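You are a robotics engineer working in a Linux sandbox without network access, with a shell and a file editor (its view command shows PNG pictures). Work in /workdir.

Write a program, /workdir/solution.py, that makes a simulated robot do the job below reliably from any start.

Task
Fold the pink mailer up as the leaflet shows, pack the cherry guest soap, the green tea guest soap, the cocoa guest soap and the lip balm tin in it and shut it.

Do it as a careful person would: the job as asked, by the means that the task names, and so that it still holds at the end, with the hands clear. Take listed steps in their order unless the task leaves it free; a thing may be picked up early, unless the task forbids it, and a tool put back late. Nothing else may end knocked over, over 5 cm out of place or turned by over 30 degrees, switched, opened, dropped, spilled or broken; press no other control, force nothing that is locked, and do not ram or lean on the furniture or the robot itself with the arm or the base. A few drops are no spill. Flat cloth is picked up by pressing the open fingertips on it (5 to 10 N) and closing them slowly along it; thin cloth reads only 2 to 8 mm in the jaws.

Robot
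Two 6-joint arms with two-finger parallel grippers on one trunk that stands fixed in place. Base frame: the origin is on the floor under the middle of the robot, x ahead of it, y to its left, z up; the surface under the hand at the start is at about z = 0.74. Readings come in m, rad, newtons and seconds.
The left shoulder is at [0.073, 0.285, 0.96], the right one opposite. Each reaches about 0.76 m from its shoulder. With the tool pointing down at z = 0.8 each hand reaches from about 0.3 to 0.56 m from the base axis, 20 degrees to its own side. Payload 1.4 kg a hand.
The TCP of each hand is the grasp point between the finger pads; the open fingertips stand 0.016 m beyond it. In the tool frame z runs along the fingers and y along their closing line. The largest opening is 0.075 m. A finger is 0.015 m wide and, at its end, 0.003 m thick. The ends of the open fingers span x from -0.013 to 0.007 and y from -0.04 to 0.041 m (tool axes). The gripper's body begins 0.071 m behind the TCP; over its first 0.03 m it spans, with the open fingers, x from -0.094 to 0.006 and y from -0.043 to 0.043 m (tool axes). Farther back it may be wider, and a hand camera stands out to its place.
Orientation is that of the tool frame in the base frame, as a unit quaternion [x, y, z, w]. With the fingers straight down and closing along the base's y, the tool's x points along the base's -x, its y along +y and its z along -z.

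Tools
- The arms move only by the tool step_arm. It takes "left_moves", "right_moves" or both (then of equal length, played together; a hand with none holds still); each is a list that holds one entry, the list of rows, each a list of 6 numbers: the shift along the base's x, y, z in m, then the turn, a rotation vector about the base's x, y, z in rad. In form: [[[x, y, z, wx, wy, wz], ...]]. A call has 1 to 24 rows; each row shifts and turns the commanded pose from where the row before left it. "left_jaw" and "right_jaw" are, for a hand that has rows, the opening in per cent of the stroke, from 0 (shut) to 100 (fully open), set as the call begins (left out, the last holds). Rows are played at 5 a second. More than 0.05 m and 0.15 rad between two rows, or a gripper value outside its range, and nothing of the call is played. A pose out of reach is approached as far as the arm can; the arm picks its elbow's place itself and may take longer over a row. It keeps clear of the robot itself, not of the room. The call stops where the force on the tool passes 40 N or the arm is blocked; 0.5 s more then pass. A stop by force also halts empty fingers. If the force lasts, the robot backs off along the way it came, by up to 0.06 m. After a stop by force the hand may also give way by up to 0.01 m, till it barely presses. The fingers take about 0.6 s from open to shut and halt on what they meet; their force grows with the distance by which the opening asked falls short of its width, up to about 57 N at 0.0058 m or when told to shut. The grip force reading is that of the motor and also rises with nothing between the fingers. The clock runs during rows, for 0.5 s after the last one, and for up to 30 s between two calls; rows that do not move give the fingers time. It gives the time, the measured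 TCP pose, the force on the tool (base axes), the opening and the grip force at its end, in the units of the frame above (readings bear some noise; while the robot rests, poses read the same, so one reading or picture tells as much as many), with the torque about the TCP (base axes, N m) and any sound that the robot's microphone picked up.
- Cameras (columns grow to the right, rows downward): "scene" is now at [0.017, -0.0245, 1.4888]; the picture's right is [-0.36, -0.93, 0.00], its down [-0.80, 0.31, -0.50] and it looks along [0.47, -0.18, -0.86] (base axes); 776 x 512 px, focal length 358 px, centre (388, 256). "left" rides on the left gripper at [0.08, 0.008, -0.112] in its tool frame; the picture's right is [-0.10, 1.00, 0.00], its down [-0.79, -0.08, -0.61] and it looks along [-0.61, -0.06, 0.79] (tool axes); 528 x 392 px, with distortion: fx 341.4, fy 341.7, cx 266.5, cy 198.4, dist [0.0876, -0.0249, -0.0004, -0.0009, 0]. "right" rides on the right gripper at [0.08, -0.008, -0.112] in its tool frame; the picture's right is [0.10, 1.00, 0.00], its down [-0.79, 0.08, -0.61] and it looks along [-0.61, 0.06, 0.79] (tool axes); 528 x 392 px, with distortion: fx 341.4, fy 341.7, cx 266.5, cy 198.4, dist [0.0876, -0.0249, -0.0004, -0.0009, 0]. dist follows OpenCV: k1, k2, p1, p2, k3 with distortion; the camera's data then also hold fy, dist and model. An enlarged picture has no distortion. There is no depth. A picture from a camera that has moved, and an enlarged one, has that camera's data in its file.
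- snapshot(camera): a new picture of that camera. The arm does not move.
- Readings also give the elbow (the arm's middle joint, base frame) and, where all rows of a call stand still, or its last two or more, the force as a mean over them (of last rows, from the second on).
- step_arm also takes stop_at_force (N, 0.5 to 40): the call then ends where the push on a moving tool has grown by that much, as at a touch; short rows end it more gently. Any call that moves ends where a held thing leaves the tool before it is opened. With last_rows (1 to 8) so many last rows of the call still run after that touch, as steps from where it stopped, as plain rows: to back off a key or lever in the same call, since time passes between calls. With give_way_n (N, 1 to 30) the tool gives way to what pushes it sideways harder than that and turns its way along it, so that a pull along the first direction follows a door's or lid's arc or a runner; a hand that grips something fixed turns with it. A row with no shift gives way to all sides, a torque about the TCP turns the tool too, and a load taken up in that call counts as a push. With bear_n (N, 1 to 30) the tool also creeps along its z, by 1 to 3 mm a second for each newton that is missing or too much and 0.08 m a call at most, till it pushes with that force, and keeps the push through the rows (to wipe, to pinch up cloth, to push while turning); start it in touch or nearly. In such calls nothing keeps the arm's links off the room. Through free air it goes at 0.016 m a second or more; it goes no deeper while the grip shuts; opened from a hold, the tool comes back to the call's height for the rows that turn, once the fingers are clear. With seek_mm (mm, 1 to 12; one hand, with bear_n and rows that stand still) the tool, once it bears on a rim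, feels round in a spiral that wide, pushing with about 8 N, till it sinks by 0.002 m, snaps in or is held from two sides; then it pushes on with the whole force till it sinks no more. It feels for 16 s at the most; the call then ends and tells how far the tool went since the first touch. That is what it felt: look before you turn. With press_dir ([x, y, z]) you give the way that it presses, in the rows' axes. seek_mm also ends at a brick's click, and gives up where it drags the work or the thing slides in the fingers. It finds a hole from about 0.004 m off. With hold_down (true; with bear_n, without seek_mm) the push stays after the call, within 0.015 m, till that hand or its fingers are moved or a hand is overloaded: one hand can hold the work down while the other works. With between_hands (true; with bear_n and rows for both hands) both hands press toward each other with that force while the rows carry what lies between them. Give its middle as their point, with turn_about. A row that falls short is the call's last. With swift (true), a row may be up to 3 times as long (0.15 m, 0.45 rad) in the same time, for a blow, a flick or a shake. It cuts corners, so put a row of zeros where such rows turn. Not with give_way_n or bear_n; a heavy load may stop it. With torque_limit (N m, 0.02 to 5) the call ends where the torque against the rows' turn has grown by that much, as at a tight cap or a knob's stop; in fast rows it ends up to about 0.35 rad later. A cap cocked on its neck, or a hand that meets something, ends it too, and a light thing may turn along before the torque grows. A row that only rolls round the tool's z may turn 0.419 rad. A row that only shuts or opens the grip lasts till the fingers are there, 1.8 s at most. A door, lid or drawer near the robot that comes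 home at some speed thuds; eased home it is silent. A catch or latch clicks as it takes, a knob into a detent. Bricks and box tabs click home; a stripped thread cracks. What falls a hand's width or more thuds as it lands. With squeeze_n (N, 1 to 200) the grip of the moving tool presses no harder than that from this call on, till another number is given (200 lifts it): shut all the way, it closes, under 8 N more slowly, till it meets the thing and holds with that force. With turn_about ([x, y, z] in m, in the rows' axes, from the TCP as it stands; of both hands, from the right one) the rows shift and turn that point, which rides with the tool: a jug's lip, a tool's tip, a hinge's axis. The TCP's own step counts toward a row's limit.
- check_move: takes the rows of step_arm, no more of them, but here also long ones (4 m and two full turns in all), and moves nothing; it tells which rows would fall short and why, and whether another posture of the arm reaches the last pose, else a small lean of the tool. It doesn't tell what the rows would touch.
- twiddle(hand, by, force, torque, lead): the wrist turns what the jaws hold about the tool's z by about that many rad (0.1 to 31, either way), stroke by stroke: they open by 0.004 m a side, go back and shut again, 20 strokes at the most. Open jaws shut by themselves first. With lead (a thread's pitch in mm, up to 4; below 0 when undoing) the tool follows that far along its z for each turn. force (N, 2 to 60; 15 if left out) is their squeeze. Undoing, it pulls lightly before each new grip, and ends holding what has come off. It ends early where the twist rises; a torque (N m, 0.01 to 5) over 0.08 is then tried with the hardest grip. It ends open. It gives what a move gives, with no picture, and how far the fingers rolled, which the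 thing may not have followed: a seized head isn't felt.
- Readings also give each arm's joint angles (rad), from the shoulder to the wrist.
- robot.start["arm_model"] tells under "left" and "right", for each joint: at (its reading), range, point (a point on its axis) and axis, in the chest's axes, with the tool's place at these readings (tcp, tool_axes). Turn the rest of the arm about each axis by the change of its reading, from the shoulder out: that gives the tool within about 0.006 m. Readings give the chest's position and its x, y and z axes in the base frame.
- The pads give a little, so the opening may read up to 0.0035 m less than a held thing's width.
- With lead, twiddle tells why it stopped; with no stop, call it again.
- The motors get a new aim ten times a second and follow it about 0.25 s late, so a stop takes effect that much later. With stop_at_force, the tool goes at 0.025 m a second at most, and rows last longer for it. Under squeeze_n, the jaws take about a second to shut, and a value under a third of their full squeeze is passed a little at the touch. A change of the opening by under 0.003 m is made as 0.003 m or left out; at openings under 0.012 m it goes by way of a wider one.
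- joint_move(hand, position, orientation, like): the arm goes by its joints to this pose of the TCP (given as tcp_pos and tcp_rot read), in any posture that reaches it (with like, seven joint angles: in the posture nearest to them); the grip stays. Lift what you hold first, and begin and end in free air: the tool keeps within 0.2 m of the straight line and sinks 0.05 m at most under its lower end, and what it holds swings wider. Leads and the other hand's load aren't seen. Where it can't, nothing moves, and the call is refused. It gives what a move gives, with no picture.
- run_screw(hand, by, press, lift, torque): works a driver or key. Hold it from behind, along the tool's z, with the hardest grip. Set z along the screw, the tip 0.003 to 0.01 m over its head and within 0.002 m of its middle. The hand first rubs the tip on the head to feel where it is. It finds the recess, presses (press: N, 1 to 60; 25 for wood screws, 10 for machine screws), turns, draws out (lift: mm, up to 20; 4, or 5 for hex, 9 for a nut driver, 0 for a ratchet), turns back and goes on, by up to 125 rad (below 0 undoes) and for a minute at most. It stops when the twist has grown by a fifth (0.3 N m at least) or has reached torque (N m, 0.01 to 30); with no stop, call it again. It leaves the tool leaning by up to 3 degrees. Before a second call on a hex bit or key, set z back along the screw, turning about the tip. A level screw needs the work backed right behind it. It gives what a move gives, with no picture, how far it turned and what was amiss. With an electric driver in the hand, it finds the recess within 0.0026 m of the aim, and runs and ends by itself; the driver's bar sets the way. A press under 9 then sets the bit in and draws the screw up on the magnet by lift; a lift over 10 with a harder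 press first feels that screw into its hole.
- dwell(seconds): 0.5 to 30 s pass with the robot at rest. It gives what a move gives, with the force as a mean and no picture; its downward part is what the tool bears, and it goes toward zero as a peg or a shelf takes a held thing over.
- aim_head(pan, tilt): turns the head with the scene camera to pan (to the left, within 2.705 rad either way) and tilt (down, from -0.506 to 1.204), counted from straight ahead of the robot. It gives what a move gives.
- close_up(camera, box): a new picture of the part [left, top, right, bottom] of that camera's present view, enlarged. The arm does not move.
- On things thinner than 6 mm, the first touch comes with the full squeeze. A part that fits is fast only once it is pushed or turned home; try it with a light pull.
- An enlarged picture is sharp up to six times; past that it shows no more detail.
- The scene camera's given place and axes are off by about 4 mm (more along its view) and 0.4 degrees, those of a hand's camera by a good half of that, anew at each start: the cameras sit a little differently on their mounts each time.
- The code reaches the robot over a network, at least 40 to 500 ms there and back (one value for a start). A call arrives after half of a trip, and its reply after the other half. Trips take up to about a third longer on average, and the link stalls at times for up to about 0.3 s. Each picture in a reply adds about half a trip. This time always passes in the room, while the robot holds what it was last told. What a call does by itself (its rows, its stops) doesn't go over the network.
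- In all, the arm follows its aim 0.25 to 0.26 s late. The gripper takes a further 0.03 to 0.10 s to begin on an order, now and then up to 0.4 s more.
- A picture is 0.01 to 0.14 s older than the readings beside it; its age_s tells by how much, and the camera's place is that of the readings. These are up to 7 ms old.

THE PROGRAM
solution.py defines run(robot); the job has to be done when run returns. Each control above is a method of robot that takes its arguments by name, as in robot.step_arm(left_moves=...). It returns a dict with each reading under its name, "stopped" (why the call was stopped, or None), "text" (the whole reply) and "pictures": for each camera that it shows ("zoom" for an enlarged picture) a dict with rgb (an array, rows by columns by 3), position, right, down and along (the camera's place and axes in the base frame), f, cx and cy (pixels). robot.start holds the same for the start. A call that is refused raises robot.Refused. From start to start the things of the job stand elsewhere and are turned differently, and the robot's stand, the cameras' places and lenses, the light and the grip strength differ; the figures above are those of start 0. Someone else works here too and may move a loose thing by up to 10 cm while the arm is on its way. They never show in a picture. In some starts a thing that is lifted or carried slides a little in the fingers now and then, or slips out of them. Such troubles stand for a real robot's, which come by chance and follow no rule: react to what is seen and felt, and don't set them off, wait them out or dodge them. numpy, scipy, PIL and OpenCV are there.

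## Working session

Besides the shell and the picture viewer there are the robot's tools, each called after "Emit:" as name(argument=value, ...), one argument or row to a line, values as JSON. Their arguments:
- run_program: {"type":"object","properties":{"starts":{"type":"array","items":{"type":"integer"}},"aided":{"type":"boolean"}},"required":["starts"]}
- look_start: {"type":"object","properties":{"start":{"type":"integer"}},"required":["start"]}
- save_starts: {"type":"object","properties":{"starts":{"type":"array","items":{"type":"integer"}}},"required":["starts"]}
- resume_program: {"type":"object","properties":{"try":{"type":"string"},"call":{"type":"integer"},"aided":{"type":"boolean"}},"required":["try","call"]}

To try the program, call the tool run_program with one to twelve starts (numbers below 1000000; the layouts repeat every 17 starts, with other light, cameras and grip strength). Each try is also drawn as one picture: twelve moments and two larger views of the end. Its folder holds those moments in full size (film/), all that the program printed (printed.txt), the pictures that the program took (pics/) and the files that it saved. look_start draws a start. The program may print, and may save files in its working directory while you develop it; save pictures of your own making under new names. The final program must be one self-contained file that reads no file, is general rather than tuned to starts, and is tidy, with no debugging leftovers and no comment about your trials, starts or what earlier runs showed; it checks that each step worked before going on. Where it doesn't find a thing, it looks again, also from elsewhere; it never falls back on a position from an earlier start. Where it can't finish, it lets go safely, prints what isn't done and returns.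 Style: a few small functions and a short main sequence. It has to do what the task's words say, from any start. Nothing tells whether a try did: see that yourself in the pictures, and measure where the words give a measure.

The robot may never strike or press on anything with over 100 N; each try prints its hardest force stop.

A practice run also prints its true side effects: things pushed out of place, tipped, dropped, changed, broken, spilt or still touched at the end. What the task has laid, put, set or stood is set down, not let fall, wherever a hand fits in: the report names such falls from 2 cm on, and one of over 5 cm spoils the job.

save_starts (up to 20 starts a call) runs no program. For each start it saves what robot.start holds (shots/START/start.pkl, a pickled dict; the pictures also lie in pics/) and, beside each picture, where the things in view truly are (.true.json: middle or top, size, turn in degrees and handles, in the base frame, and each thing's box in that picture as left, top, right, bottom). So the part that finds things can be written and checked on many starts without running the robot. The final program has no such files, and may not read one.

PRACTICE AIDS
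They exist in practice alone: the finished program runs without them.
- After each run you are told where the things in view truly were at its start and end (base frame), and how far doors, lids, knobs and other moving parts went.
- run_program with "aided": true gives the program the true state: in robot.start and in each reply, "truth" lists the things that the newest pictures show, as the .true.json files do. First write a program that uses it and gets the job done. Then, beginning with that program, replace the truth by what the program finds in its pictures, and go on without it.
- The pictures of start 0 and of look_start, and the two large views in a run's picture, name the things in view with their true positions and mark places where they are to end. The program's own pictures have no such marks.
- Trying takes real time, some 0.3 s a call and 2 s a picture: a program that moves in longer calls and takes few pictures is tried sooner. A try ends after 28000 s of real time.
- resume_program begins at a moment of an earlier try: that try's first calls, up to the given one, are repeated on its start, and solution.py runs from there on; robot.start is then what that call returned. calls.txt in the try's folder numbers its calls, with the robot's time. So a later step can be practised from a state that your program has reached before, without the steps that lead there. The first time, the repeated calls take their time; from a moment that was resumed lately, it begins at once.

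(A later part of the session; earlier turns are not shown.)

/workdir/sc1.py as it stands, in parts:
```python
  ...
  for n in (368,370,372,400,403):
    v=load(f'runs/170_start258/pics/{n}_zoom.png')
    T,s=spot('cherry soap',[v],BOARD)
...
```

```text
truly, parts that move: pink mailer right back ear turns from 90 (shut) to 0 (open) degrees: 0 at the start, -6.8 to 157.4 on the way, 89.6 at the end; pink mailer left front ear turns from 90 (shut) to 0 (open) degrees: -0 at the start, -0 to 154.6 on the way, 89.6 at the end; pink mailer front wall turns from 90 (shut) to 0 (open) degrees: 0 at the start, 0 to 91.6 on the way, 89.2 at the end; pink mailer left outer wall turns from 90 (shut) to 0 (open) degrees: 0 at the start, 0 to 90.4 on the way, 89.6 at the end; pink mailer right outer wall turns from 90 (shut) to 0 (open) degrees: 0 at the start, 0 to 90.4 on the way, 89.6 at the end; pink mailer right wall top turns from 90 (shut) to 0 (open) degrees: 0 at the start, -2.5 to 98.5 on the way, 90.5 at the end; pink mailer right lid wing turns from 90 (shut) to 0 (open) degrees: 0 at the start, 0 to 143.8 on the way, 89.1 at the end; pink mailer right inner wall turns from 90 (shut) to 0 (open) degrees: 0 at the start, -3 to 108.9 on the way, 88.9 at the end
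The mailer is folded, packed and shut.

start 263: the program ran to its end; ended at 576 s after 340 calls; force stops 0; side effects: none; picture: runs/171_start263/film.png
truly, at the start (base frame, m): pink mailer middle [0.317, -0.068, 0.741], turned -85.0 degrees; cherry guest soap middle [0.292, 0.235, 0.757], turned -107.0 degrees; pink mailer inside top [0.321, -0.067, 0.743], turned -85.0 degrees; green tea guest soap middle [0.388, 0.206, 0.757], turned -107.0 degrees; cocoa guest soap middle [0.401, -0.453, 0.757], turned 67.0 degrees; lip balm tin middle [0.309, -0.414, 0.757], turned 67.0 degrees; pink mailer right wall top middle [0.331, -0.237, 0.741], turned to 0.0 degrees (shut 90.0, open 0.0); pink mailer right inner wall middle [0.334, -0.271, 0.741], turned to 0.0 degrees (shut 90.0, open 0.0); pink mailer right outer wall middle [0.329, -0.202, 0.741], turned to 0.0 degrees (shut 90.0, open 0.0); pink mailer right front ear middle [0.234, -0.204, 0.741], turned to -0.0 degrees (shut 90.0, open 0.0); pink mailer right back ear middle [0.422, -0.188, 0.741], turned to 0.0 degrees (shut 90.0, open 0.0); pink mailer left outer wall middle [0.306, 0.067, 0.741], turned to 0.0 degrees (shut 90.0, open 0.0); pink mailer left front ear middle [0.212, 0.052, 0.741], turned to -0.0 degrees (shut 90.0, open 0.0); pink mailer left wall top middle [0.303, 0.102, 0.741], turned to 0.0 degrees (shut 90.0, open 0.0); pink mailer left inner wall middle [0.3, 0.136, 0.741], turned to 0.0 degrees (shut 90.0, open 0.0); pink mailer front wall middle [0.222, -0.076, 0.741], turned to 0.0 degrees (shut 90.0, open 0.0)
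truly, at the end (base frame, m): pink mailer middle [0.381, -0.12, 0.741], turned -88.0 degrees; cherry guest soap middle [0.292, 0.235, 0.757], turned -107.0 degrees; pink mailer inside top [0.385, -0.119, 0.743], turned -88.0 degrees; green tea guest soap middle [0.388, 0.206, 0.757], turned -107.0 degrees; cocoa guest soap middle [0.401, -0.453, 0.757], turned 67.0 degrees; lip balm tin middle [0.309, -0.414, 0.757], turned 67.0 degrees; pink mailer right front ear middle [0.325, -0.228, 0.783], turned to 76.9 degrees (shut 90.0, open 0.0); sample board middle [0.355, -0.434, 0.744], turned 67.0 degrees; order board middle [0.34, 0.221, 0.744], turned -107.0 degrees; pink mailer right inner wall middle [0.389, -0.324, 0.743], turned to -0.0 degrees (shut 90.0, open 0.0); pink mailer right wall top middle [0.388, -0.289, 0.742], turned to 0.0 degrees (shut 90.0, open 0.0); pink mailer right outer wall middle [0.386, -0.254, 0.742], turned to 0.6 degrees (shut 90.0, open 0.0); pink mailer right lid wing middle [0.473, -0.231, 0.866], turned to 1.1 degrees (shut 90.0, open 0.0); pink mailer right back ear middle [0.427, -0.218, 0.777], turned to 89.6 degrees (shut 90.0, open 0.0); pink mailer front wall middle [0.298, -0.123, 0.766], turned to 52.6 degrees (shut 90.0, open 0.0); pink mailer lid middle [0.468, -0.116, 0.865], turned to 1.0 degrees (shut 90.0, open 0.0)
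truly, parts that move: pink mailer right wall top turns from 90 (shut) to 0 (open) degrees: 0 at the start, 0 to 0.1 on the way, 0 at the end; pink mailer right inner wall turns from 90 (shut) to 0 (open) degrees: 0 at the start, 0 to 0 on the way, -0 at the end; pink mailer right outer wall turns from 90 (shut) to 0 (open) degrees: 0 at the start, 0 to 11.6 on the way, 0.6 at the end; pink mailer right front ear turns from 90 (shut) to 0 (open) degrees: -0 at the start, -0 to 161.7 on the way, 76.9 at the end; pink mailer right back ear turns from 90 (shut) to 0 (open) degrees: 0 at the start, -6 to 155.9 on the way, 89.6 at the end; pink mailer left outer wall turns from 90 (shut) to 0 (open) degrees: 0 at the start, 0 to 12 on the way, 2.7 at the end; pink mailer left front ear turns from 90 (shut) to 0 (open) degrees: -0 at the start, -0 to 155 on the way, 85.4 at the end; pink mailer left wall top turns from 90 (shut) to 0 (open) degrees: 0 at the start, 0 to 122.6 on the way, 68 at the end
Trouble: the left flap does not come up.
Trouble: the left flap does not come up.
Trouble: the left flap does not come up.
Trouble: the left flap does not come up.
Trouble: the left hand is held up by the other arm.
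Not done: folding it, packing it, shutting it.

start 264: the program ran to its end; ended at 944 s after 500 calls; force stops 0; side effects: none; picture: runs/171_start264/film.png
truly, at the start (base frame, m): pink mailer middle [0.384, -0.077, 0.741], turned -68.0 degrees; cherry guest soap middle [0.445, 0.204, 0.757], turned -92.0 degrees; pink mailer inside top [0.388, -0.076, 0.743], turned -68.0 degrees; green tea guest soap middle [0.545, 0.201, 0.757], turned -92.0 degrees; cocoa guest soap middle [0.438, -0.454, 0.757], turned -63.0 degrees; lip balm tin middle [0.528, -0.41, 0.757], turned -63.0 degrees; pink mailer right front ear middle [0.344, -0.231, 0.741], turned to -0.0 degrees (shut 90.0, open 0.0); pink mailer left front ear middle [0.249, 0.007, 0.741], turned to -0.0 degrees (shut 90.0, open 0.0); pink mailer left outer wall middle [0.334, 0.048, 0.741], turned to 0.0 degrees (shut 90.0, open 0.0); pink mailer left wall top middle [0.321, 0.081, 0.741], turned to 0.0 degrees (shut 90.0, open 0.0); pink mailer left inner wall middle [0.308, 0.113, 0.741], turned to 0.0 degrees (shut 90.0, open 0.0); pink mailer right outer wall middle [0.434, -0.202, 0.741], turned to 0.0 degrees (shut 90.0, open 0.0); pink mailer front wall middle [0.296, -0.112, 0.741], turned to 0.0 degrees (shut 90.0, open 0.0); pink mailer right wall top middle [0.447, -0.235, 0.741], turned to 0.0 degrees (shut 90.0, open 0.0); pink mailer right inner wall middle [0.46, -0.267, 0.741], turned to 0.0 degrees (shut 90.0, open 0.0); pink mailer left back ear middle [0.424, 0.077, 0.741], turned to 0.0 degrees (shut 90.0, open 0.0)
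truly, at the end (base frame, m): pink mailer middle [0.381, -0.045, 0.741], turned -109.0 degrees; cherry guest soap middle [0.43, -0.007, 0.752], turned 160.0 degrees; pink mailer inside top [0.385, -0.046, 0.743], turned -109.0 degrees; sample board middle [0.483, -0.432, 0.744], turned -63.0 degrees; pink mailer right wall top middle [0.349, -0.14, 0.805], turned to 90.1 degrees (shut 90.0, open 0.0); order board middle [0.495, 0.202, 0.744], turned -92.0 degrees; pink mailer right outer wall middle [0.348, -0.143, 0.773], turned to 89.6 degrees (shut 90.0, open 0.0); pink mailer right inner wall middle [0.35, -0.136, 0.773], turned to 89.2 degrees (shut 90.0, open 0.0); pink mailer right lid wing middle [0.352, -0.133, 0.779], turned to 89.1 degrees (shut 90.0, open 0.0); pink mailer right front ear middle [0.315, -0.129, 0.772], turned to 89.6 degrees (shut 90.0, open 0.0); pink mailer left front ear middle [0.38, 0.061, 0.772], turned to 89.6 degrees (shut 90.0, open 0.0); pink mailer left wall top middle [0.413, 0.05, 0.804], turned to 90.5 degrees (shut 90.0, open 0.0); pink mailer left outer wall middle [0.414, 0.053, 0.773], turned to 89.6 degrees (shut 90.0, open 0.0); pink mailer left inner wall middle [0.412, 0.046, 0.773], turned to 88.9 degrees (shut 90.0, open 0.0); pink mailer left lid wing middle [0.411, 0.042, 0.779], turned to 89.1 degrees (shut 90.0, open 0.0); pink mailer left back ear middle [0.446, 0.039, 0.771], turned to 89.6 degrees (shut 90.0, open 0.0)
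truly, parts that move: pink mailer right front ear turns from 90 (shut) to 0 (open) degrees: -0 at the start, -0 to 158.7 on the way, 89.6 at the end; pink mailer left front ear turns from 90 (shut) to 0 (open) degrees: -0 at the start, -0 to 151.3 on the way, 89.6 at the end; pink mailer left outer wall turns from 90 (shut) to 0 (open) degrees: 0 at the start, 0 to 90.4 on the way, 89.6 at the end; pink mailer left wall top turns from 90 (shut) to 0 (open) degrees: 0 at the start, 0 to 95.7 on the way, 90.5 at the end; pink mailer left inner wall turns from 90 (shut) to 0 (open) degrees: 0 at the start, 0 to 104.9 on the way, 88.9 at the end; pink mailer right outer wall turns from 90 (shut) to 0 (open) degrees: 0 at the start, 0 to 90.5 on the way, 89.6 at the end; pink mailer front wall turns from 90 (shut) to 0 (open) degrees: 0 at the start, 0 to 89.8 on the way, 89.2 at the end; pink mailer right wall top turns from 90 (shut) to 0 (open) degrees: 0 at the start, -0.5 to 98.2 on the way, 90.1 at the end
The mailer is folded, packed and shut.

start 265: the program ran to its end; ended at 769 s after 442 calls; force stops 0; side effects: none; picture: runs/171_start265/film.png
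truly, at the start (base frame, m): pink mailer middle [0.471, -0.1, 0.741], turned -114.0 degrees; cherry guest soap middle [0.455, 0.191, 0.757], turned -63.0 degrees; pink mailer inside top [0.475, -0.101, 0.743], turned -114.0 degrees; green tea guest soap middle [0.544, 0.237, 0.757], turned -63.0 degrees; cocoa guest soap middle [0.421, -0.45, 0.757], turned -90.0 degrees; lip balm tin middle [0.521, -0.45, 0.757], turned -90.0 degrees; pink mailer right front ear middle [0.333, -0.18, 0.741], turned to -0.0 degrees (shut 90.0, open 0.0); pink mailer right wall top middle [0.403, -0.255, 0.741], turned to 0.0 degrees (shut 90.0, open 0.0); pink mailer right outer wall middle [0.417, -0.223, 0.741], turned to 0.0 degrees (shut 90.0, open 0.0); pink mailer right inner wall middle [0.39, -0.287, 0.741], turned to 0.0 degrees (shut 90.0, open 0.0); pink mailer left front ear middle [0.436, 0.056, 0.741], turned to -0.0 degrees (shut 90.0, open 0.0); pink mailer front wall middle [0.384, -0.062, 0.741], turned to 0.0 degrees (shut 90.0, open 0.0); pink mailer right back ear middle [0.506, -0.255, 0.741], turned to 0.0 degrees (shut 90.0, open 0.0); order board middle [0.499, 0.214, 0.744], turned -63.0 degrees; pink mailer left outer wall middle [0.525, 0.024, 0.741], turned to 0.0 degrees (shut 90.0, open 0.0); pink mailer left wall top middle [0.539, 0.056, 0.741], turned to 0.0 degrees (shut 90.0, open 0.0)
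truly, at the end (base frame, m): pink mailer middle [0.397, -0.057, 0.741], turned -99.0 degrees; cherry guest soap middle [0.442, -0.006, 0.752], turned 163.0 degrees; pink mailer inside top [0.401, -0.058, 0.743], turned -99.0 degrees; green tea guest soap middle [0.383, -0.045, 0.752], turned 169.0 degrees; sample board middle [0.471, -0.45, 0.744], turned -90.0 degrees; order board middle [0.499, 0.214, 0.744], turned -63.0 degrees; pink mailer right wall top middle [0.382, -0.156, 0.805], turned to 90.1 degrees (shut 90.0, open 0.0); pink mailer right front ear middle [0.346, -0.15, 0.772], turned to 89.6 degrees (shut 90.0, open 0.0); pink mailer right outer wall middle [0.381, -0.159, 0.773], turned to 89.6 degrees (shut 90.0, open 0.0); pink mailer right inner wall middle [0.382, -0.152, 0.773], turned to 89.3 degrees (shut 90.0, open 0.0); pink mailer right lid wing middle [0.383, -0.148, 0.779], turned to 89.1 degrees (shut 90.0, open 0.0); pink mailer right back ear middle [0.416, -0.161, 0.771], turned to 89.6 degrees (shut 90.0, open 0.0); pink mailer left wall top middle [0.413, 0.042, 0.804], turned to 91.3 degrees (shut 90.0, open 0.0); pink mailer left front ear middle [0.377, 0.048, 0.772], turned to 89.6 degrees (shut 90.0, open 0.0); pink mailer left outer wall middle [0.413, 0.045, 0.773], turned to 89.6 degrees (shut 90.0, open 0.0); pink mailer left inner wall middle [0.412, 0.038, 0.773], turned to 88.1 degrees (shut 90.0, open 0.0)
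truly, parts that move: pink mailer right front ear turns from 90 (shut) to 0 (open) degrees: -0 at the start, -0 to 158.7 on the way, 89.6 at the end; pink mailer right wall top turns from 90 (shut) to 0 (open) degrees: 0 at the start, 0 to 98.5 on the way, 90.1 at the end; pink mailer right outer wall turns from 90 (shut) to 0 (open) degrees: 0 at the start, 0 to 90.4 on the way, 89.6 at the end; pink mailer right inner wall turns from 90 (shut) to 0 (open) degrees: 0 at the start, 0 to 106.7 on the way, 89.3 at the end; pink mailer left front ear turns from 90 (shut) to 0 (open) degrees: -0 at the start, -0.5 to 154.8 on the way, 89.6 at the end; pink mailer front wall turns from 90 (shut) to 0 (open) degrees: 0 at the start, 0 to 91.1 on the way, 89.2 at the end; pink mailer right back ear turns from 90 (shut) to 0 (open) degrees: 0 at the start, -5.6 to 162.3 on the way, 89.6 at the end; pink mailer left outer wall turns from 90 (shut) to 0 (open) degrees: 0 at the start, 0 to 90.4 on the way, 89.6 at the end
The mailer is folded, packed and shut.

start 266: the program ran to its end; ended at 779 s after 440 calls; force stops 0; side effects: none; picture: runs/171_start266/film.png
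truly, at the start (base frame, m): pink mailer middle [0.396, -0.042, 0.741], turned -115.0 degrees; cherry guest soap middle [0.328, 0.274, 0.757], turned -89.0 degrees; pink mailer inside top [0.4, -0.044, 0.743], turned -115.0 degrees; green tea guest soap middle [0.428, 0.276, 0.757], turned -89.0 degrees; cocoa guest soap middle [0.321, -0.35, 0.757], turned -90.0 degrees; lip balm tin middle [0.421, -0.35, 0.757], turned -90.0 degrees; pink mailer left front ear middle [0.366, 0.114, 0.741], turned to -0.0 degrees (shut 90.0, open 0.0); pink mailer front wall middle [0.31, -0.002, 0.741], turned to 0.0 degrees (shut 90.0, open 0.0); pink mailer left outer wall middle [0.454, 0.08, 0.741], turned to 0.0 degrees (shut 90.0, open 0.0); pink mailer left wall top middle [0.469, 0.111, 0.741], turned to 0.0 degrees (shut 90.0, open 0.0); pink mailer left inner wall middle [0.483, 0.142, 0.741], turned to 0.0 degrees (shut 90.0, open 0.0); order board middle [0.378, 0.275, 0.744], turned -89.0 degrees; pink mailer right wall top middle [0.323, -0.196, 0.741], turned to 0.0 degrees (shut 90.0, open 0.0); pink mailer right outer wall middle [0.338, -0.164, 0.741], turned to 0.0 degrees (shut 90.0, open 0.0); pink mailer right front ear middle [0.256, -0.118, 0.741], turned to -0.0 degrees (shut 90.0, open 0.0); pink mailer right inner wall middle [0.308, -0.227, 0.741], turned to 0.0 degrees (shut 90.0, open 0.0)
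truly, at the end (base frame, m): pink mailer middle [0.406, -0.031, 0.741], turned -96.0 degrees; cherry guest soap middle [0.44, 0.015, 0.752], turned 174.0 degrees; pink mailer inside top [0.41, -0.032, 0.743], turned -96.0 degrees; green tea guest soap middle [0.386, -0.022, 0.752], turned 174.0 degrees; sample board middle [0.371, -0.35, 0.744], turned -90.0 degrees; order board middle [0.378, 0.275, 0.744], turned -89.0 degrees; pink mailer right wall top middle [0.395, -0.131, 0.804], turned to 90.8 degrees (shut 90.0, open 0.0); pink mailer left wall top middle [0.416, 0.068, 0.804], turned to 90.5 degrees (shut 90.0, open 0.0); pink mailer left front ear middle [0.381, 0.072, 0.772], turned to 89.6 degrees (shut 90.0, open 0.0); pink mailer right front ear middle [0.359, -0.127, 0.772], turned to 89.6 degrees (shut 90.0, open 0.0); pink mailer right outer wall middle [0.394, -0.134, 0.773], turned to 89.6 degrees (shut 90.0, open 0.0); pink mailer left outer wall middle [0.417, 0.072, 0.773], turned to 89.6 degrees (shut 90.0, open 0.0); pink mailer right inner wall middle [0.395, -0.127, 0.773], turned to 88.6 degrees (shut 90.0, open 0.0); pink mailer right lid wing middle [0.395, -0.123, 0.779], turned to 89.1 degrees (shut 90.0, open 0.0); pink mailer left inner wall middle [0.416, 0.065, 0.773], turned to 88.9 degrees (shut 90.0, open 0.0); pink mailer right back ear middle [0.429, -0.134, 0.771], turned to 89.6 degrees (shut 90.0, open 0.0)
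truly, parts that move: pink mailer left front ear turns from 90 (shut) to 0 (open) degrees: -0 at the start, -0 to 160.2 on the way, 89.6 at the end; pink mailer front wall turns from 90 (shut) to 0 (open) degrees: 0 at the start, 0 to 90.9 on the way, 89.2 at the end; pink mailer left outer wall turns from 90 (shut) to 0 (open) degrees: 0 at the start, 0 to 90.4 on the way, 89.6 at the end; pink mailer left wall top turns from 90 (shut) to 0 (open) degrees: 0 at the start, 0 to 98.4 on the way, 90.5 at the end; pink mailer left inner wall turns from 90 (shut) to 0 (open) degrees: 0 at the start, 0 to 109.5 on the way, 88.9 at the end; pink mailer right wall top turns from 90 (shut) to 0 (open) degrees: 0 at the start, 0 to 98.2 on the way, 90.8 at the end; pink mailer right outer wall turns from 90 (shut) to 0 (open) degrees: 0 at the start, 0 to 90.4 on the way, 89.6 at the end; pink mailer right front ear turns from 90 (shut) to 0 (open) degrees: -0 at the start, -0 to 156 on the way, 89.6 at the end
The mailer is folded, packed and shut.

start 272: the program ran to its end; ended at 868 s after 474 calls; force stops 0; side effects: none; picture: runs/171_start272/film.png
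truly, at the start (base frame, m): pink mailer middle [0.461, -0.183, 0.741], turned -96.0 degrees; cherry guest soap middle [0.39, 0.135, 0.757], turned -88.0 degrees; pink mailer inside top [0.465, -0.183, 0.743], turned -96.0 degrees; green tea guest soap middle [0.489, 0.139, 0.757], turned -88.0 degrees; cocoa guest soap middle [0.352, -0.506, 0.757], turned -110.0 degrees; lip balm tin middle [0.446, -0.54, 0.757], turned -110.0 degrees; pink mailer left front ear middle [0.38, -0.045, 0.741], turned to -0.0 degrees (shut 90.0, open 0.0); pink mailer front wall middle [0.366, -0.173, 0.741], turned to 0.0 degrees (shut 90.0, open 0.0); pink mailer left wall top middle [0.478, -0.014, 0.741], turned to 0.0 degrees (shut 90.0, open 0.0); pink mailer left outer wall middle [0.474, -0.048, 0.741], turned to 0.0 degrees (shut 90.0, open 0.0); pink mailer left inner wall middle [0.481, 0.021, 0.741], turned to 0.0 degrees (shut 90.0, open 0.0); pink mailer right front ear middle [0.354, -0.301, 0.741], turned to -0.0 degrees (shut 90.0, open 0.0); order board middle [0.439, 0.137, 0.744], turned -88.0 degrees; pink mailer right outer wall middle [0.448, -0.317, 0.741], turned to 0.0 degrees (shut 90.0, open 0.0); pink mailer right wall top middle [0.444, -0.352, 0.741], turned to 0.0 degrees (shut 90.0, open 0.0); pink mailer right inner wall middle [0.441, -0.386, 0.741], turned to 0.0 degrees (shut 90.0, open 0.0)
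truly, at the end (base frame, m): pink mailer middle [0.382, -0.08, 0.741], turned -106.0 degrees; cherry guest soap middle [0.425, -0.041, 0.752], turned 173.0 degrees; pink mailer inside top [0.386, -0.081, 0.743], turned -106.0 degrees; green tea guest soap middle [0.364, -0.065, 0.752], turned 165.0 degrees; sample board middle [0.399, -0.523, 0.744], turned -110.0 degrees; pink mailer right wall top middle [0.355, -0.177, 0.805], turned to 90.2 degrees (shut 90.0, open 0.0); pink mailer right outer wall middle [0.354, -0.18, 0.773], turned to 89.6 degrees (shut 90.0, open 0.0); pink mailer right back ear middle [0.388, -0.186, 0.771], turned to 89.6 degrees (shut 90.0, open 0.0); pink mailer right inner wall middle [0.356, -0.173, 0.773], turned to 89.2 degrees (shut 90.0, open 0.0); pink mailer right lid wing middle [0.357, -0.169, 0.779], turned to 89.1 degrees (shut 90.0, open 0.0); pink mailer right front ear middle [0.32, -0.167, 0.772], turned to 89.6 degrees (shut 90.0, open 0.0); order board middle [0.439, 0.137, 0.744], turned -88.0 degrees; pink mailer lid middle [0.382, -0.08, 0.802], turned to 90.9 degrees (shut 90.0, open 0.0); pink mailer left front ear middle [0.374, 0.026, 0.772], turned to 89.6 degrees (shut 90.0, open 0.0); pink mailer left wall top middle [0.409, 0.016, 0.804], turned to 90.9 degrees (shut 90.0, open 0.0); pink mailer back wall middle [0.443, -0.097, 0.773], turned to 91.2 degrees (shut 90.0, open 0.0)
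truly, parts that move: pink mailer left front ear turns from 90 (shut) to 0 (open) degrees: -0 at the start, -0 to 157.6 on the way, 89.6 at the end; pink mailer front wall turns from 90 (shut) to 0 (open) degrees: 0 at the start, 0 to 90 on the way, 89.2 at the end; pink mailer left wall top turns from 90 (shut) to 0 (open) degrees: 0 at the start, 0 to 96.8 on the way, 90.9 at the end; pink mailer left outer wall turns from 90 (shut) to 0 (open) degrees: 0 at the start, 0 to 90.5 on the way, 89.6 at the end; pink mailer left inner wall turns from 90 (shut) to 0 (open) degrees: 0 at the start, 0 to 109.6 on the way, 88.4 at the end; pink mailer right front ear turns from 90 (shut) to 0 (open) degrees: -0 at the start, -0 to 158.3 on the way, 89.6 at the end; pink mailer right outer wall turns from 90 (shut) to 0 (open) degrees: 0 at the start, 0 to 90.4 on the way, 89.6 at the end; pink mailer right wall top turns from 90 (shut) to 0 (open) degrees: 0 at the start, 0 to 98.4 on the way, 90.2 at the end
The mailer is folded, packed and shut.

start 273: the program ran to its end; ended at 746 s after 468 calls; force stops 0; side effects: none; picture: runs/171_start273/film.png
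truly, at the start (base frame, m): pink mailer middle [0.461, 0.047, 0.741], turned -68.0 degrees; cherry guest soap middle [0.43, 0.373, 0.757], turned -103.0 degrees; green tea guest soap middle [0.527, 0.349, 0.757], turned -103.0 degrees; cocoa guest soap middle [0.421, -0.3, 0.757], turned -90.0 degrees; lip balm tin middle [0.521, -0.3, 0.757], turned -90.0 degrees; pink mailer right front ear middle [0.422, -0.108, 0.741], turned to -0.0 degrees (shut 90.0, open 0.0); pink mailer front wall middle [0.373, 0.011, 0.741], turned to 0.0 degrees (shut 90.0, open 0.0); pink mailer right outer wall middle [0.512, -0.078, 0.741], turned to 0.0 degrees (shut 90.0, open 0.0); pink mailer right wall top middle [0.525, -0.111, 0.741], turned to 0.0 degrees (shut 90.0, open 0.0); pink mailer right inner wall middle [0.538, -0.142, 0.741], turned to 0.0 degrees (shut 90.0, open 0.0); sample board middle [0.471, -0.3, 0.744], turned -90.0 degrees; pink mailer left front ear middle [0.325, 0.131, 0.741], turned to -0.0 degrees (shut 90.0, open 0.0); order board middle [0.479, 0.361, 0.744], turned -103.0 degrees; pink mailer right back ear middle [0.597, -0.037, 0.741], turned to 0.0 degrees (shut 90.0, open 0.0); pink mailer left outer wall middle [0.41, 0.172, 0.741], turned to 0.0 degrees (shut 90.0, open 0.0); pink mailer back wall middle [0.55, 0.083, 0.741], turned to -0.0 degrees (shut 90.0, open 0.0)
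truly, at the end (base frame, m): pink mailer middle [0.398, 0.047, 0.741], turned -81.0 degrees; cherry guest soap middle [0.425, 0.101, 0.752], turned -168.0 degrees; sample board middle [0.471, -0.3, 0.744], turned -90.0 degrees; order board middle [0.479, 0.361, 0.744], turned -103.0 degrees; pink mailer left wall top middle [0.384, 0.147, 0.805], turned to 90.2 degrees (shut 90.0, open 0.0); pink mailer left outer wall middle [0.383, 0.15, 0.773], turned to 89.6 degrees (shut 90.0, open 0.0); pink mailer left inner wall middle [0.384, 0.143, 0.773], turned to 89.1 degrees (shut 90.0, open 0.0); pink mailer left lid wing middle [0.385, 0.139, 0.779], turned to 89.1 degrees (shut 90.0, open 0.0); pink mailer right front ear middle [0.378, -0.057, 0.772], turned to 89.6 degrees (shut 90.0, open 0.0); pink mailer right wall top middle [0.413, -0.052, 0.805], turned to 90.0 degrees (shut 90.0, open 0.0); pink mailer left back ear middle [0.418, 0.152, 0.771], turned to 89.6 degrees (shut 90.0, open 0.0); pink mailer right outer wall middle [0.414, -0.055, 0.773], turned to 89.6 degrees (shut 90.0, open 0.0); pink mailer right lid wing middle [0.412, -0.044, 0.779], turned to 89.1 degrees (shut 90.0, open 0.0); pink mailer lid middle [0.399, 0.047, 0.802], turned to 90.9 degrees (shut 90.0, open 0.0); pink mailer front wall middle [0.335, 0.038, 0.773], turned to 89.2 degrees (shut 90.0, open 0.0); pink mailer tuck flap middle [0.338, 0.038, 0.772], turned to 88.7 degrees (shut 90.0, open 0.0)
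truly, parts that move: pink mailer right front ear turns from 90 (shut) to 0 (open) degrees: -0 at the start, -0 to 152.8 on the way, 89.6 at the end; pink mailer front wall turns from 90 (shut) to 0 (open) degrees: 0 at the start, 0 to 89.4 on the way, 89.2 at the end; pink mailer right outer wall turns from 90 (shut) to 0 (open) degrees: 0 at the start, 0 to 90.5 on the way, 89.6 at the end; pink mailer right wall top turns from 90 (shut) to 0 (open) degrees: 0 at the start, -1.2 to 92.4 on the way, 90 at the end; pink mailer right inner wall turns from 90 (shut) to 0 (open) degrees: 0 at the start, -1 to 106.8 on the way, 89.3 at the end; pink mailer left front ear turns from 90 (shut) to 0 (open) degrees: -0 at the start, -0 to 161.1 on the way, 89.6 at the end; pink mailer right back ear turns from 90 (shut) to 0 (open) degrees: 0 at the start, -0.9 to 160.4 on the way, 89.6 at the end; pink mailer left outer wall turns from 90 (shut) to 0 (open) degrees: 0 at the start, 0 to 90.4 on the way, 89.6 at the end
Trouble: the cocoa soap has slipped out.
The mailer is folded, packed and shut.

start 274: the program ran to its end; ended at 1095 s after 589 calls; force stops 0; side effects: none; picture: runs/171_start274/film.png
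truly, at the start (base frame, m): pink mailer middle [0.305, -0.045, 0.741], turned -108.0 degrees; cherry guest soap middle [0.33, 0.339, 0.757], turned -121.0 degrees; pink mailer inside top [0.308, -0.046, 0.743], turned -108.0 degrees; green tea guest soap middle [0.415, 0.287, 0.757], turned -121.0 degrees; cocoa guest soap middle [0.363, -0.349, 0.757], turned 130.0 degrees; pink mailer left outer wall middle [0.345, 0.084, 0.741], turned to 0.0 degrees (shut 90.0, open 0.0); pink mailer right back ear middle [0.355, -0.196, 0.741], turned to 0.0 degrees (shut 90.0, open 0.0); pink mailer left wall top middle [0.356, 0.117, 0.741], turned to 0.0 degrees (shut 90.0, open 0.0); pink mailer left inner wall middle [0.366, 0.15, 0.741], turned to 0.0 degrees (shut 90.0, open 0.0); pink mailer left front ear middle [0.254, 0.107, 0.741], turned to -0.0 degrees (shut 90.0, open 0.0); pink mailer back wall middle [0.396, -0.074, 0.741], turned to -0.0 degrees (shut 90.0, open 0.0); pink mailer right outer wall middle [0.264, -0.173, 0.741], turned to 0.0 degrees (shut 90.0, open 0.0); pink mailer right lid wing middle [0.451, -0.212, 0.741], turned to 0.0 degrees (shut 90.0, open 0.0); pink mailer left back ear middle [0.433, 0.049, 0.741], turned to 0.0 degrees (shut 90.0, open 0.0); pink mailer right wall top middle [0.253, -0.206, 0.741], turned to 0.0 degrees (shut 90.0, open 0.0); pink mailer lid middle [0.485, -0.102, 0.741], turned to 0.0 degrees (shut 90.0, open 0.0)
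truly, at the end (base frame, m): pink mailer middle [0.36, 0.0, 0.741], turned -91.0 degrees; cherry guest soap middle [0.388, 0.054, 0.752], turned 173.0 degrees; pink mailer inside top [0.364, 0.0, 0.743], turned -91.0 degrees; green tea guest soap middle [0.339, 0.009, 0.752], turned 178.0 degrees; sample board middle [0.325, -0.381, 0.744], turned 130.0 degrees; order board middle [0.373, 0.313, 0.744], turned -121.0 degrees; pink mailer right wall top middle [0.359, -0.1, 0.805], turned to 87.9 degrees (shut 90.0, open 0.0); pink mailer right front ear middle [0.323, -0.1, 0.772], turned to 89.6 degrees (shut 90.0, open 0.0); pink mailer right outer wall middle [0.358, -0.104, 0.773], turned to 89.6 degrees (shut 90.0, open 0.0); pink mailer right inner wall middle [0.359, -0.096, 0.774], turned to 91.4 degrees (shut 90.0, open 0.0); pink mailer right lid wing middle [0.359, -0.092, 0.779], turned to 89.1 degrees (shut 90.0, open 0.0); pink mailer right back ear middle [0.393, -0.101, 0.771], turned to 89.6 degrees (shut 90.0, open 0.0); pink mailer left wall top middle [0.362, 0.1, 0.805], turned to 89.7 degrees (shut 90.0, open 0.0); pink mailer left outer wall middle [0.362, 0.103, 0.773], turned to 89.6 degrees (shut 90.0, open 0.0); pink mailer left inner wall middle [0.362, 0.096, 0.774], turned to 89.7 degrees (shut 90.0, open 0.0); pink mailer left lid wing middle [0.362, 0.092, 0.779], turned to 89.1 degrees (shut 90.0, open 0.0)
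truly, parts that move: pink mailer left outer wall turns from 90 (shut) to 0 (open) degrees: 0 at the start, 0 to 90.4 on the way, 89.6 at the end; pink mailer right back ear turns from 90 (shut) to 0 (open) degrees: 0 at the start, -7.6 to 156.1 on the way, 89.6 at the end; pink mailer left wall top turns from 90 (shut) to 0 (open) degrees: 0 at the start, 0 to 91 on the way, 89.7 at the end; pink mailer left inner wall turns from 90 (shut) to 0 (open) degrees: 0 at the start, 0 to 112.5 on the way, 89.7 at the end; pink mailer left front ear turns from 90 (shut) to 0 (open) degrees: -0 at the start, -0 to 157.1 on the way, 89.6 at the end; pink mailer back wall turns from 90 (shut) to 0 (open) degrees: -0 at the start, -0 to 117.7 on the way, 91.2 at the end; pink mailer right outer wall turns from 90 (shut) to 0 (open) degrees: 0 at the start, 0 to 90.4 on the way, 89.6 at the end; pink mailer right lid wing turns from 90 (shut) to 0 (open) degrees: 0 at the start, 0 to 147.2 on the way, 89.1 at the end
Trouble: a side wall has come open.
The mailer is folded, packed and shut.

start 275: the program ran to its end; ended at 905 s after 469 calls; force stops 0; side effects: none; picture: runs/171_start275/film.png
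truly, at the start (base frame, m): pink mailer middle [0.432, -0.198, 0.741], turned -74.0 degrees; cherry guest soap middle [0.451, 0.137, 0.757], turned -116.0 degrees; pink mailer inside top [0.436, -0.197, 0.743], turned -74.0 degrees; green tea guest soap middle [0.541, 0.094, 0.757], turned -116.0 degrees; cocoa guest soap middle [0.371, -0.5, 0.757], turned -90.0 degrees; lip balm tin middle [0.471, -0.5, 0.757], turned -90.0 degrees; pink mailer left inner wall middle [0.376, -0.001, 0.741], turned to 0.0 degrees (shut 90.0, open 0.0); pink mailer left front ear middle [0.306, -0.1, 0.741], turned to -0.0 degrees (shut 90.0, open 0.0); pink mailer left wall top middle [0.385, -0.034, 0.741], turned to 0.0 degrees (shut 90.0, open 0.0); pink mailer left outer wall middle [0.395, -0.068, 0.741], turned to 0.0 degrees (shut 90.0, open 0.0); pink mailer left back ear middle [0.487, -0.048, 0.741], turned to 0.0 degrees (shut 90.0, open 0.0); pink mailer front wall middle [0.34, -0.224, 0.741], turned to 0.0 degrees (shut 90.0, open 0.0); order board middle [0.496, 0.116, 0.744], turned -116.0 degrees; sample board middle [0.421, -0.5, 0.744], turned -90.0 degrees; pink mailer right front ear middle [0.376, -0.347, 0.741], turned to -0.0 degrees (shut 90.0, open 0.0); pink mailer back wall middle [0.524, -0.172, 0.741], turned to -0.0 degrees (shut 90.0, open 0.0)
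truly, at the end (base frame, m): pink mailer middle [0.376, -0.057, 0.741], turned -107.0 degrees; cherry guest soap middle [0.422, -0.016, 0.752], turned 159.0 degrees; pink mailer inside top [0.38, -0.058, 0.743], turned -107.0 degrees; green tea guest soap middle [0.362, -0.038, 0.752], turned 156.0 degrees; sample board middle [0.421, -0.5, 0.744], turned -90.0 degrees; pink mailer right wall top middle [0.348, -0.153, 0.805], turned to 90.1 degrees (shut 90.0, open 0.0); pink mailer right outer wall middle [0.347, -0.156, 0.773], turned to 89.6 degrees (shut 90.0, open 0.0); pink mailer right back ear middle [0.381, -0.163, 0.771], turned to 89.6 degrees (shut 90.0, open 0.0); pink mailer right inner wall middle [0.349, -0.149, 0.773], turned to 89.3 degrees (shut 90.0, open 0.0); pink mailer right lid wing middle [0.35, -0.145, 0.779], turned to 89.1 degrees (shut 90.0, open 0.0); pink mailer right front ear middle [0.313, -0.142, 0.772], turned to 89.6 degrees (shut 90.0, open 0.0); pink mailer left front ear middle [0.371, 0.05, 0.772], turned to 89.6 degrees (shut 90.0, open 0.0); pink mailer left wall top middle [0.405, 0.039, 0.805], turned to 90.1 degrees (shut 90.0, open 0.0); order board middle [0.496, 0.116, 0.744], turned -116.0 degrees; pink mailer left outer wall middle [0.406, 0.043, 0.773], turned to 89.6 degrees (shut 90.0, open 0.0); pink mailer left inner wall middle [0.404, 0.036, 0.773], turned to 89.3 degrees (shut 90.0, open 0.0)
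truly, parts that move: pink mailer left inner wall turns from 90 (shut) to 0 (open) degrees: 0 at the start, 0 to 109.7 on the way, 89.3 at the end; pink mailer left front ear turns from 90 (shut) to 0 (open) degrees: -0 at the start, -0 to 159 on the way, 89.6 at the end; pink mailer left wall top turns from 90 (shut) to 0 (open) degrees: 0 at the start, 0 to 97.7 on the way, 90.1 at the end; pink mailer left outer wall turns from 90 (shut) to 0 (open) degrees: 0 at the start, 0 to 90.4 on the way, 89.6 at the end; pink mailer left back ear turns from 90 (shut) to 0 (open) degrees: 0 at the start, -0.9 to 155.4 on the way, 89.6 at the end; pink mailer front wall turns from 90 (shut) to 0 (open) degrees: 0 at the start, 0 to 89.5 on the way, 89.2 at the end; pink mailer right front ear turns from 90 (shut) to 0 (open) degrees: -0 at the start, -0 to 162.3 on the way, 89.6 at the end; pink mailer back wall turns from 90 (shut) to 0 (open) degrees: -0 at the start, -0 to 138.7 on the way, 91.2 at the end
The mailer is folded, packed and shut.

start 276: the program ran to its end; ended at 857 s after 488 calls; force stops 0; side effects: none; picture: runs/171_start276/film.png
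truly, at the start (base frame, m): pink mailer middle [0.362, -0.065, 0.741], turned -116.0 degrees; cherry guest soap middle [0.425, 0.294, 0.757], turned 129.0 degrees; pink mailer inside top [0.366, -0.066, 0.743], turned -116.0 degrees; green tea guest soap middle [0.348, 0.23, 0.757], turned 129.0 degrees; cocoa guest soap middle [0.361, -0.372, 0.757], turned 97.0 degrees; lip balm tin middle [0.262, -0.385, 0.757], turned 97.0 degrees; pink mailer left front ear middle [0.334, 0.092, 0.741], turned to -0.0 degrees (shut 90.0, open 0.0); pink mailer right wall top middle [0.288, -0.217, 0.741], turned to 0.0 degrees (shut 90.0, open 0.0); pink mailer right inner wall middle [0.273, -0.248, 0.741], turned to 0.0 degrees (shut 90.0, open 0.0); pink mailer right outer wall middle [0.303, -0.186, 0.741], turned to 0.0 degrees (shut 90.0, open 0.0); pink mailer right back ear middle [0.391, -0.221, 0.741], turned to 0.0 degrees (shut 90.0, open 0.0); pink mailer left outer wall middle [0.422, 0.057, 0.741], turned to 0.0 degrees (shut 90.0, open 0.0); pink mailer left wall top middle [0.437, 0.088, 0.741], turned to 0.0 degrees (shut 90.0, open 0.0); pink mailer front wall middle [0.277, -0.023, 0.741], turned to 0.0 degrees (shut 90.0, open 0.0); pink mailer right front ear middle [0.222, -0.139, 0.741], turned to -0.0 degrees (shut 90.0, open 0.0); pink mailer left inner wall middle [0.452, 0.119, 0.741], turned to 0.0 degrees (shut 90.0, open 0.0)
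truly, at the end (base frame, m): pink mailer middle [0.352, 0.006, 0.741], turned -88.0 degrees; cherry guest soap middle [0.385, 0.058, 0.752], turned 5.0 degrees; pink mailer inside top [0.356, 0.007, 0.743], turned -88.0 degrees; green tea guest soap middle [0.33, 0.02, 0.752], turned 0.0 degrees; sample board middle [0.311, -0.378, 0.744], turned 97.0 degrees; order board middle [0.386, 0.262, 0.744], turned 129.0 degrees; pink mailer right wall top middle [0.355, -0.094, 0.805], turned to 90.0 degrees (shut 90.0, open 0.0); pink mailer right outer wall middle [0.355, -0.097, 0.773], turned to 89.6 degrees (shut 90.0, open 0.0); pink mailer right lid wing middle [0.354, -0.086, 0.779], turned to 89.1 degrees (shut 90.0, open 0.0); pink mailer left wall top middle [0.348, 0.107, 0.805], turned to 88.9 degrees (shut 90.0, open 0.0); pink mailer left outer wall middle [0.348, 0.11, 0.773], turned to 89.6 degrees (shut 90.0, open 0.0); pink mailer left front ear middle [0.313, 0.105, 0.772], turned to 89.6 degrees (shut 90.0, open 0.0); pink mailer left inner wall middle [0.348, 0.103, 0.774], turned to 90.5 degrees (shut 90.0, open 0.0); pink mailer left lid wing middle [0.348, 0.099, 0.779], turned to 89.1 degrees (shut 90.0, open 0.0); pink mailer left back ear middle [0.383, 0.108, 0.771], turned to 89.6 degrees (shut 90.0, open 0.0); pink mailer lid middle [0.352, 0.006, 0.802], turned to 90.9 degrees (shut 90.0, open 0.0)
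truly, parts that move: pink mailer left front ear turns from 90 (shut) to 0 (open) degrees: -0 at the start, -0 to 149.6 on the way, 89.6 at the end; pink mailer right wall top turns from 90 (shut) to 0 (open) degrees: 0 at the start, 0 to 98.2 on the way, 90 at the end; pink mailer right inner wall turns from 90 (shut) to 0 (open) degrees: 0 at the start, 0 to 107.1 on the way, 89.3 at the end; pink mailer right outer wall turns from 90 (shut) to 0 (open) degrees: 0 at the start, 0 to 90.4 on the way, 89.6 at the end; pink mailer right back ear turns from 90 (shut) to 0 (open) degrees: 0 at the start, -5.5 to 154.2 on the way, 89.6 at the end; pink mailer left outer wall turns from 90 (shut) to 0 (open) degrees: 0 at the start, 0 to 90.6 on the way, 89.6 at the end; pink mailer left wall top turns from 90 (shut) to 0 (open) degrees: 0 at the start, -1.5 to 90.2 on the way, 88.9 at the end; pink mailer front wall turns from 90 (shut) to 0 (open) degrees: 0 at the start, 0 to 89.4 on the way, 89.2 at the end
The mailer is folded, packed and shut.
```

```bash
cd /workdir; grep -n "^def raise_flap" -B42 -A75 solution.py; ls runs/171_start263/pics/*.png | sed 's/.*\///; s/_zoom.png//' | tr '\n' ' '
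```

```text
1399-    """The hand has clamped a side of the box, and holds it from now on."""
1400-    hand.held, hand.grip = "base", hand.place()
1401-    press_down(hand)
1402-
1403-
1404-def stand_lid(hand):
1405-    """Pushes the lid until the back wall is seen to stand just short of square; returns the key that leads away from it."""
1406-    rig = hand.rig
1407-    inspect(hand, back=10)
1408-    outside, behind, upright, clear = behind_lid(
1409-        hand, 2, [((200, 100), 0, 12, {}), ((215, 92), 0.8, 0, dict(back=85)), ((215, 106), 0, 25, dict(back=86))])
1410-    arrive(hand, outside)
1411-    hand.do(behind, upright, step=20, rest=1)
1412-    hand.expect(back=84, lid=3)
1413-    for _ in range(6):
1414-        track(rig, [look(rig, hand), overview(rig)], {"back": 5})
1415-        short = 88 - hand.angle("back")
1416-        if abs(short) < 1.3:
1417-            break
1418-        hand.do(upright._replace(T=about([64, 0, 0], rot(-Y, short)) @ hand.place(), force=ZERO), keep=1, step=6, rest=1)
1419-    return clear
1420-
1421-
1422-def prop_walls(hand):
1423-    """Holds front and back wall square with one hand: its palm keeps the front ear down, and its fingers clamp the back ear
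1424-    while the other hand pushes the lid upright."""
1425-    mate = hand.mate
1426-    arrive(hand, backed(PROP, up=70))
1427-    hand.do(backed(PROP, up=10), step=20)
1428-    hand.do(backed(PROP, up=4), keep=1, step=8)
1429-    hand.bear(PROP._replace(force=-14 * Z), step=8, turn=0.05)
1430-    hand.go(jaw=5.5, rest=3)
1431-    mate.withdraw(jaw=30, aside=45, back=55)
1432-    clear = stand_lid(mate)
1433-    hand.go(jaw=0, rest=4, squeeze_n=200)
1434-    mate.do(clear)
1435-    hand.expect(lid=1, front=90, back_ear=90, front_ear=90)
1436-    inspect(mate, back=8)
1437-    require(1 < hand.opening < 5 and 84 < hand.angle("back") < 91, "the walls do not stand square")
1438-    keep_hold(hand)
1439-
1440-
1441:def raise_flap(hand):
1442-    """The other hand tips the box so that the fingers get under the side flap."""
1443-    mate, (outside, beneath, *keys) = hand.mate, flap_keys()
1444-    arrive(hand, backed(outside, up=15))
1445-    mate.bear(tipped(mate))
1446-    hand.do(outside, beneath)
1447-    press_down(mate, step=15)
1448-    for k in keys:
1449-        hand.do(k, step=15)
1450-    hand.do(straddle(12, 111, 102, 75, 45, 5), jaw=75)
1451-    hand.expect(outer=84, top=3, inner=3)
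1452-    track(hand.rig, [look(hand.rig, hand), overview(hand.rig)], {hand.own("outer"): 25})
1453-    require(hand.angle("outer") > 60, f"the {hand.name} flap does not come up")
1454-
1455-
1456-def regain_flap(hand):
1457-    """Brings the outer finger behind a side that was rolled before and has sprung back."""
1458-    outside = straddle(35, 105, 84, 75, 50, 36)
1459-    arrive(hand, backed(outside, up=45))
1460-    hand.do(outside, step=12)
1461-
1462-
1463-def roll_over(hand):
1464-    """Rolls the inner wall over the ears and down."""
1465-    for k in roll_keys():
1466-        hand.do(k, keep=0.6 * (k.T[2, 3] < 70), step=10)
1467-    require(hand.place()[2, 3] < 70, f"the {hand.name} inner wall does not roll over")
1468-    hand.expect(outer=52, top=55, inner=57)
1469-
1470-
1471-def close_wall(hand, again):
1472-    """Brings the fingers together round the double wall; tells whether they get there without jamming on its edge."""
1473-    *keys, last = close_keys(again)
1474-    for k in keys:
1475-        hand.do(k, keep=0.5 if again else 1, jaw=k.jaw, step=8, squeeze_n=200)
1476-        if hand.opening > max(k.jaw + 4, 46) and hand.squeeze > 30:
1477-            hand.go(hand.q, jaw=75, rest=1)
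1478-            return False
1479-    hand.do(last, keep=0.5, jaw=last.jaw, step=6, rest=4)
1480-    return True
1481-
1482-
1483-def squeeze_wall(hand):
1484-    """Waits until the fingers have drawn the tabs over the floor to their slots; where these stick, it takes the wall anew."""
1485-    for count in range(1, 9):
1486-        if hand.opening > 11 and count % 3:
1487-            hand.go(hand.q, rest=5)
1488-        elif hand.opening > 11:
1489-            hand.go(jaw=hand.opening + 10, rest=2)
1490-            hand.do(backed(close_keys()[-1], up=-3), step=6)
1491-            hand.go(jaw=6, rest=5)
1492-    require(8.2 < hand.opening <= 11, f"the {hand.name} wall does not close")
1493-
1494-
1495-def squeeze_lightly(hand):
1496-    """Holds the double wall just shut, since a firm squeeze keeps the tabs from sliding into their slots."""
1497-    force = 5
1498-    for _ in range(4):
1499-        hand.go(jaw=7, rest=8, squeeze_n=force)
1500-        if hand.opening < 10.2 and hand.squeeze < 15:
1501-            return
1502-        force += 2.5 if hand.opening > 10.2 else -0.5
1503-        hand.go(jaw=16, rest=1, squeeze_n=200)
1504-    hand.go(jaw=8, rest=5)
1505-
1506-
1507-def lock(hand):
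1508-    """The palm presses on the top of the lightly squeezed wall until its tabs hook, and then, with open fingers, clicks them home."""
1509-    rig = hand.rig
1510-    squeeze_wall(hand)
1511-    rest = hand.posture(pose(np.minimum(hand.place()[:3, 3], [45, 199, 25]), rot(Y, -2) @ hand.place()[:3, :3]))
1512-
1513-    def lag(down, up):
1514-        return hand.leaning(rest, (up - down) * Z, PALM, np.cross(hand.tip()[:3, :3] @ -PALM, up * Z), 0.24) - rest
1515-
1516-    def press(hard, **options):
000_left.png 000_right.png 000_scene.png 001 002 005 006 009 011 014 017 019 022 024 027 029 032 036 038 041 043 046 049 051 054 056 059 061 063 066 067 069 070 080 081 082 085 086 088 089 099 100 101 105 106 112 113 133 134 137 138 149 150 169 170 179 180 183 184 191 192 198 199 204 205 214 216 221 222 224 225 228 229 234 235 239 240 244 245 252 253 258 259 262 263 273 274 282 283 286 287 290 291 302 303 310 311 315 316 320 321 331 332 340 341 344 345 349 350 361 362 373 374 
```

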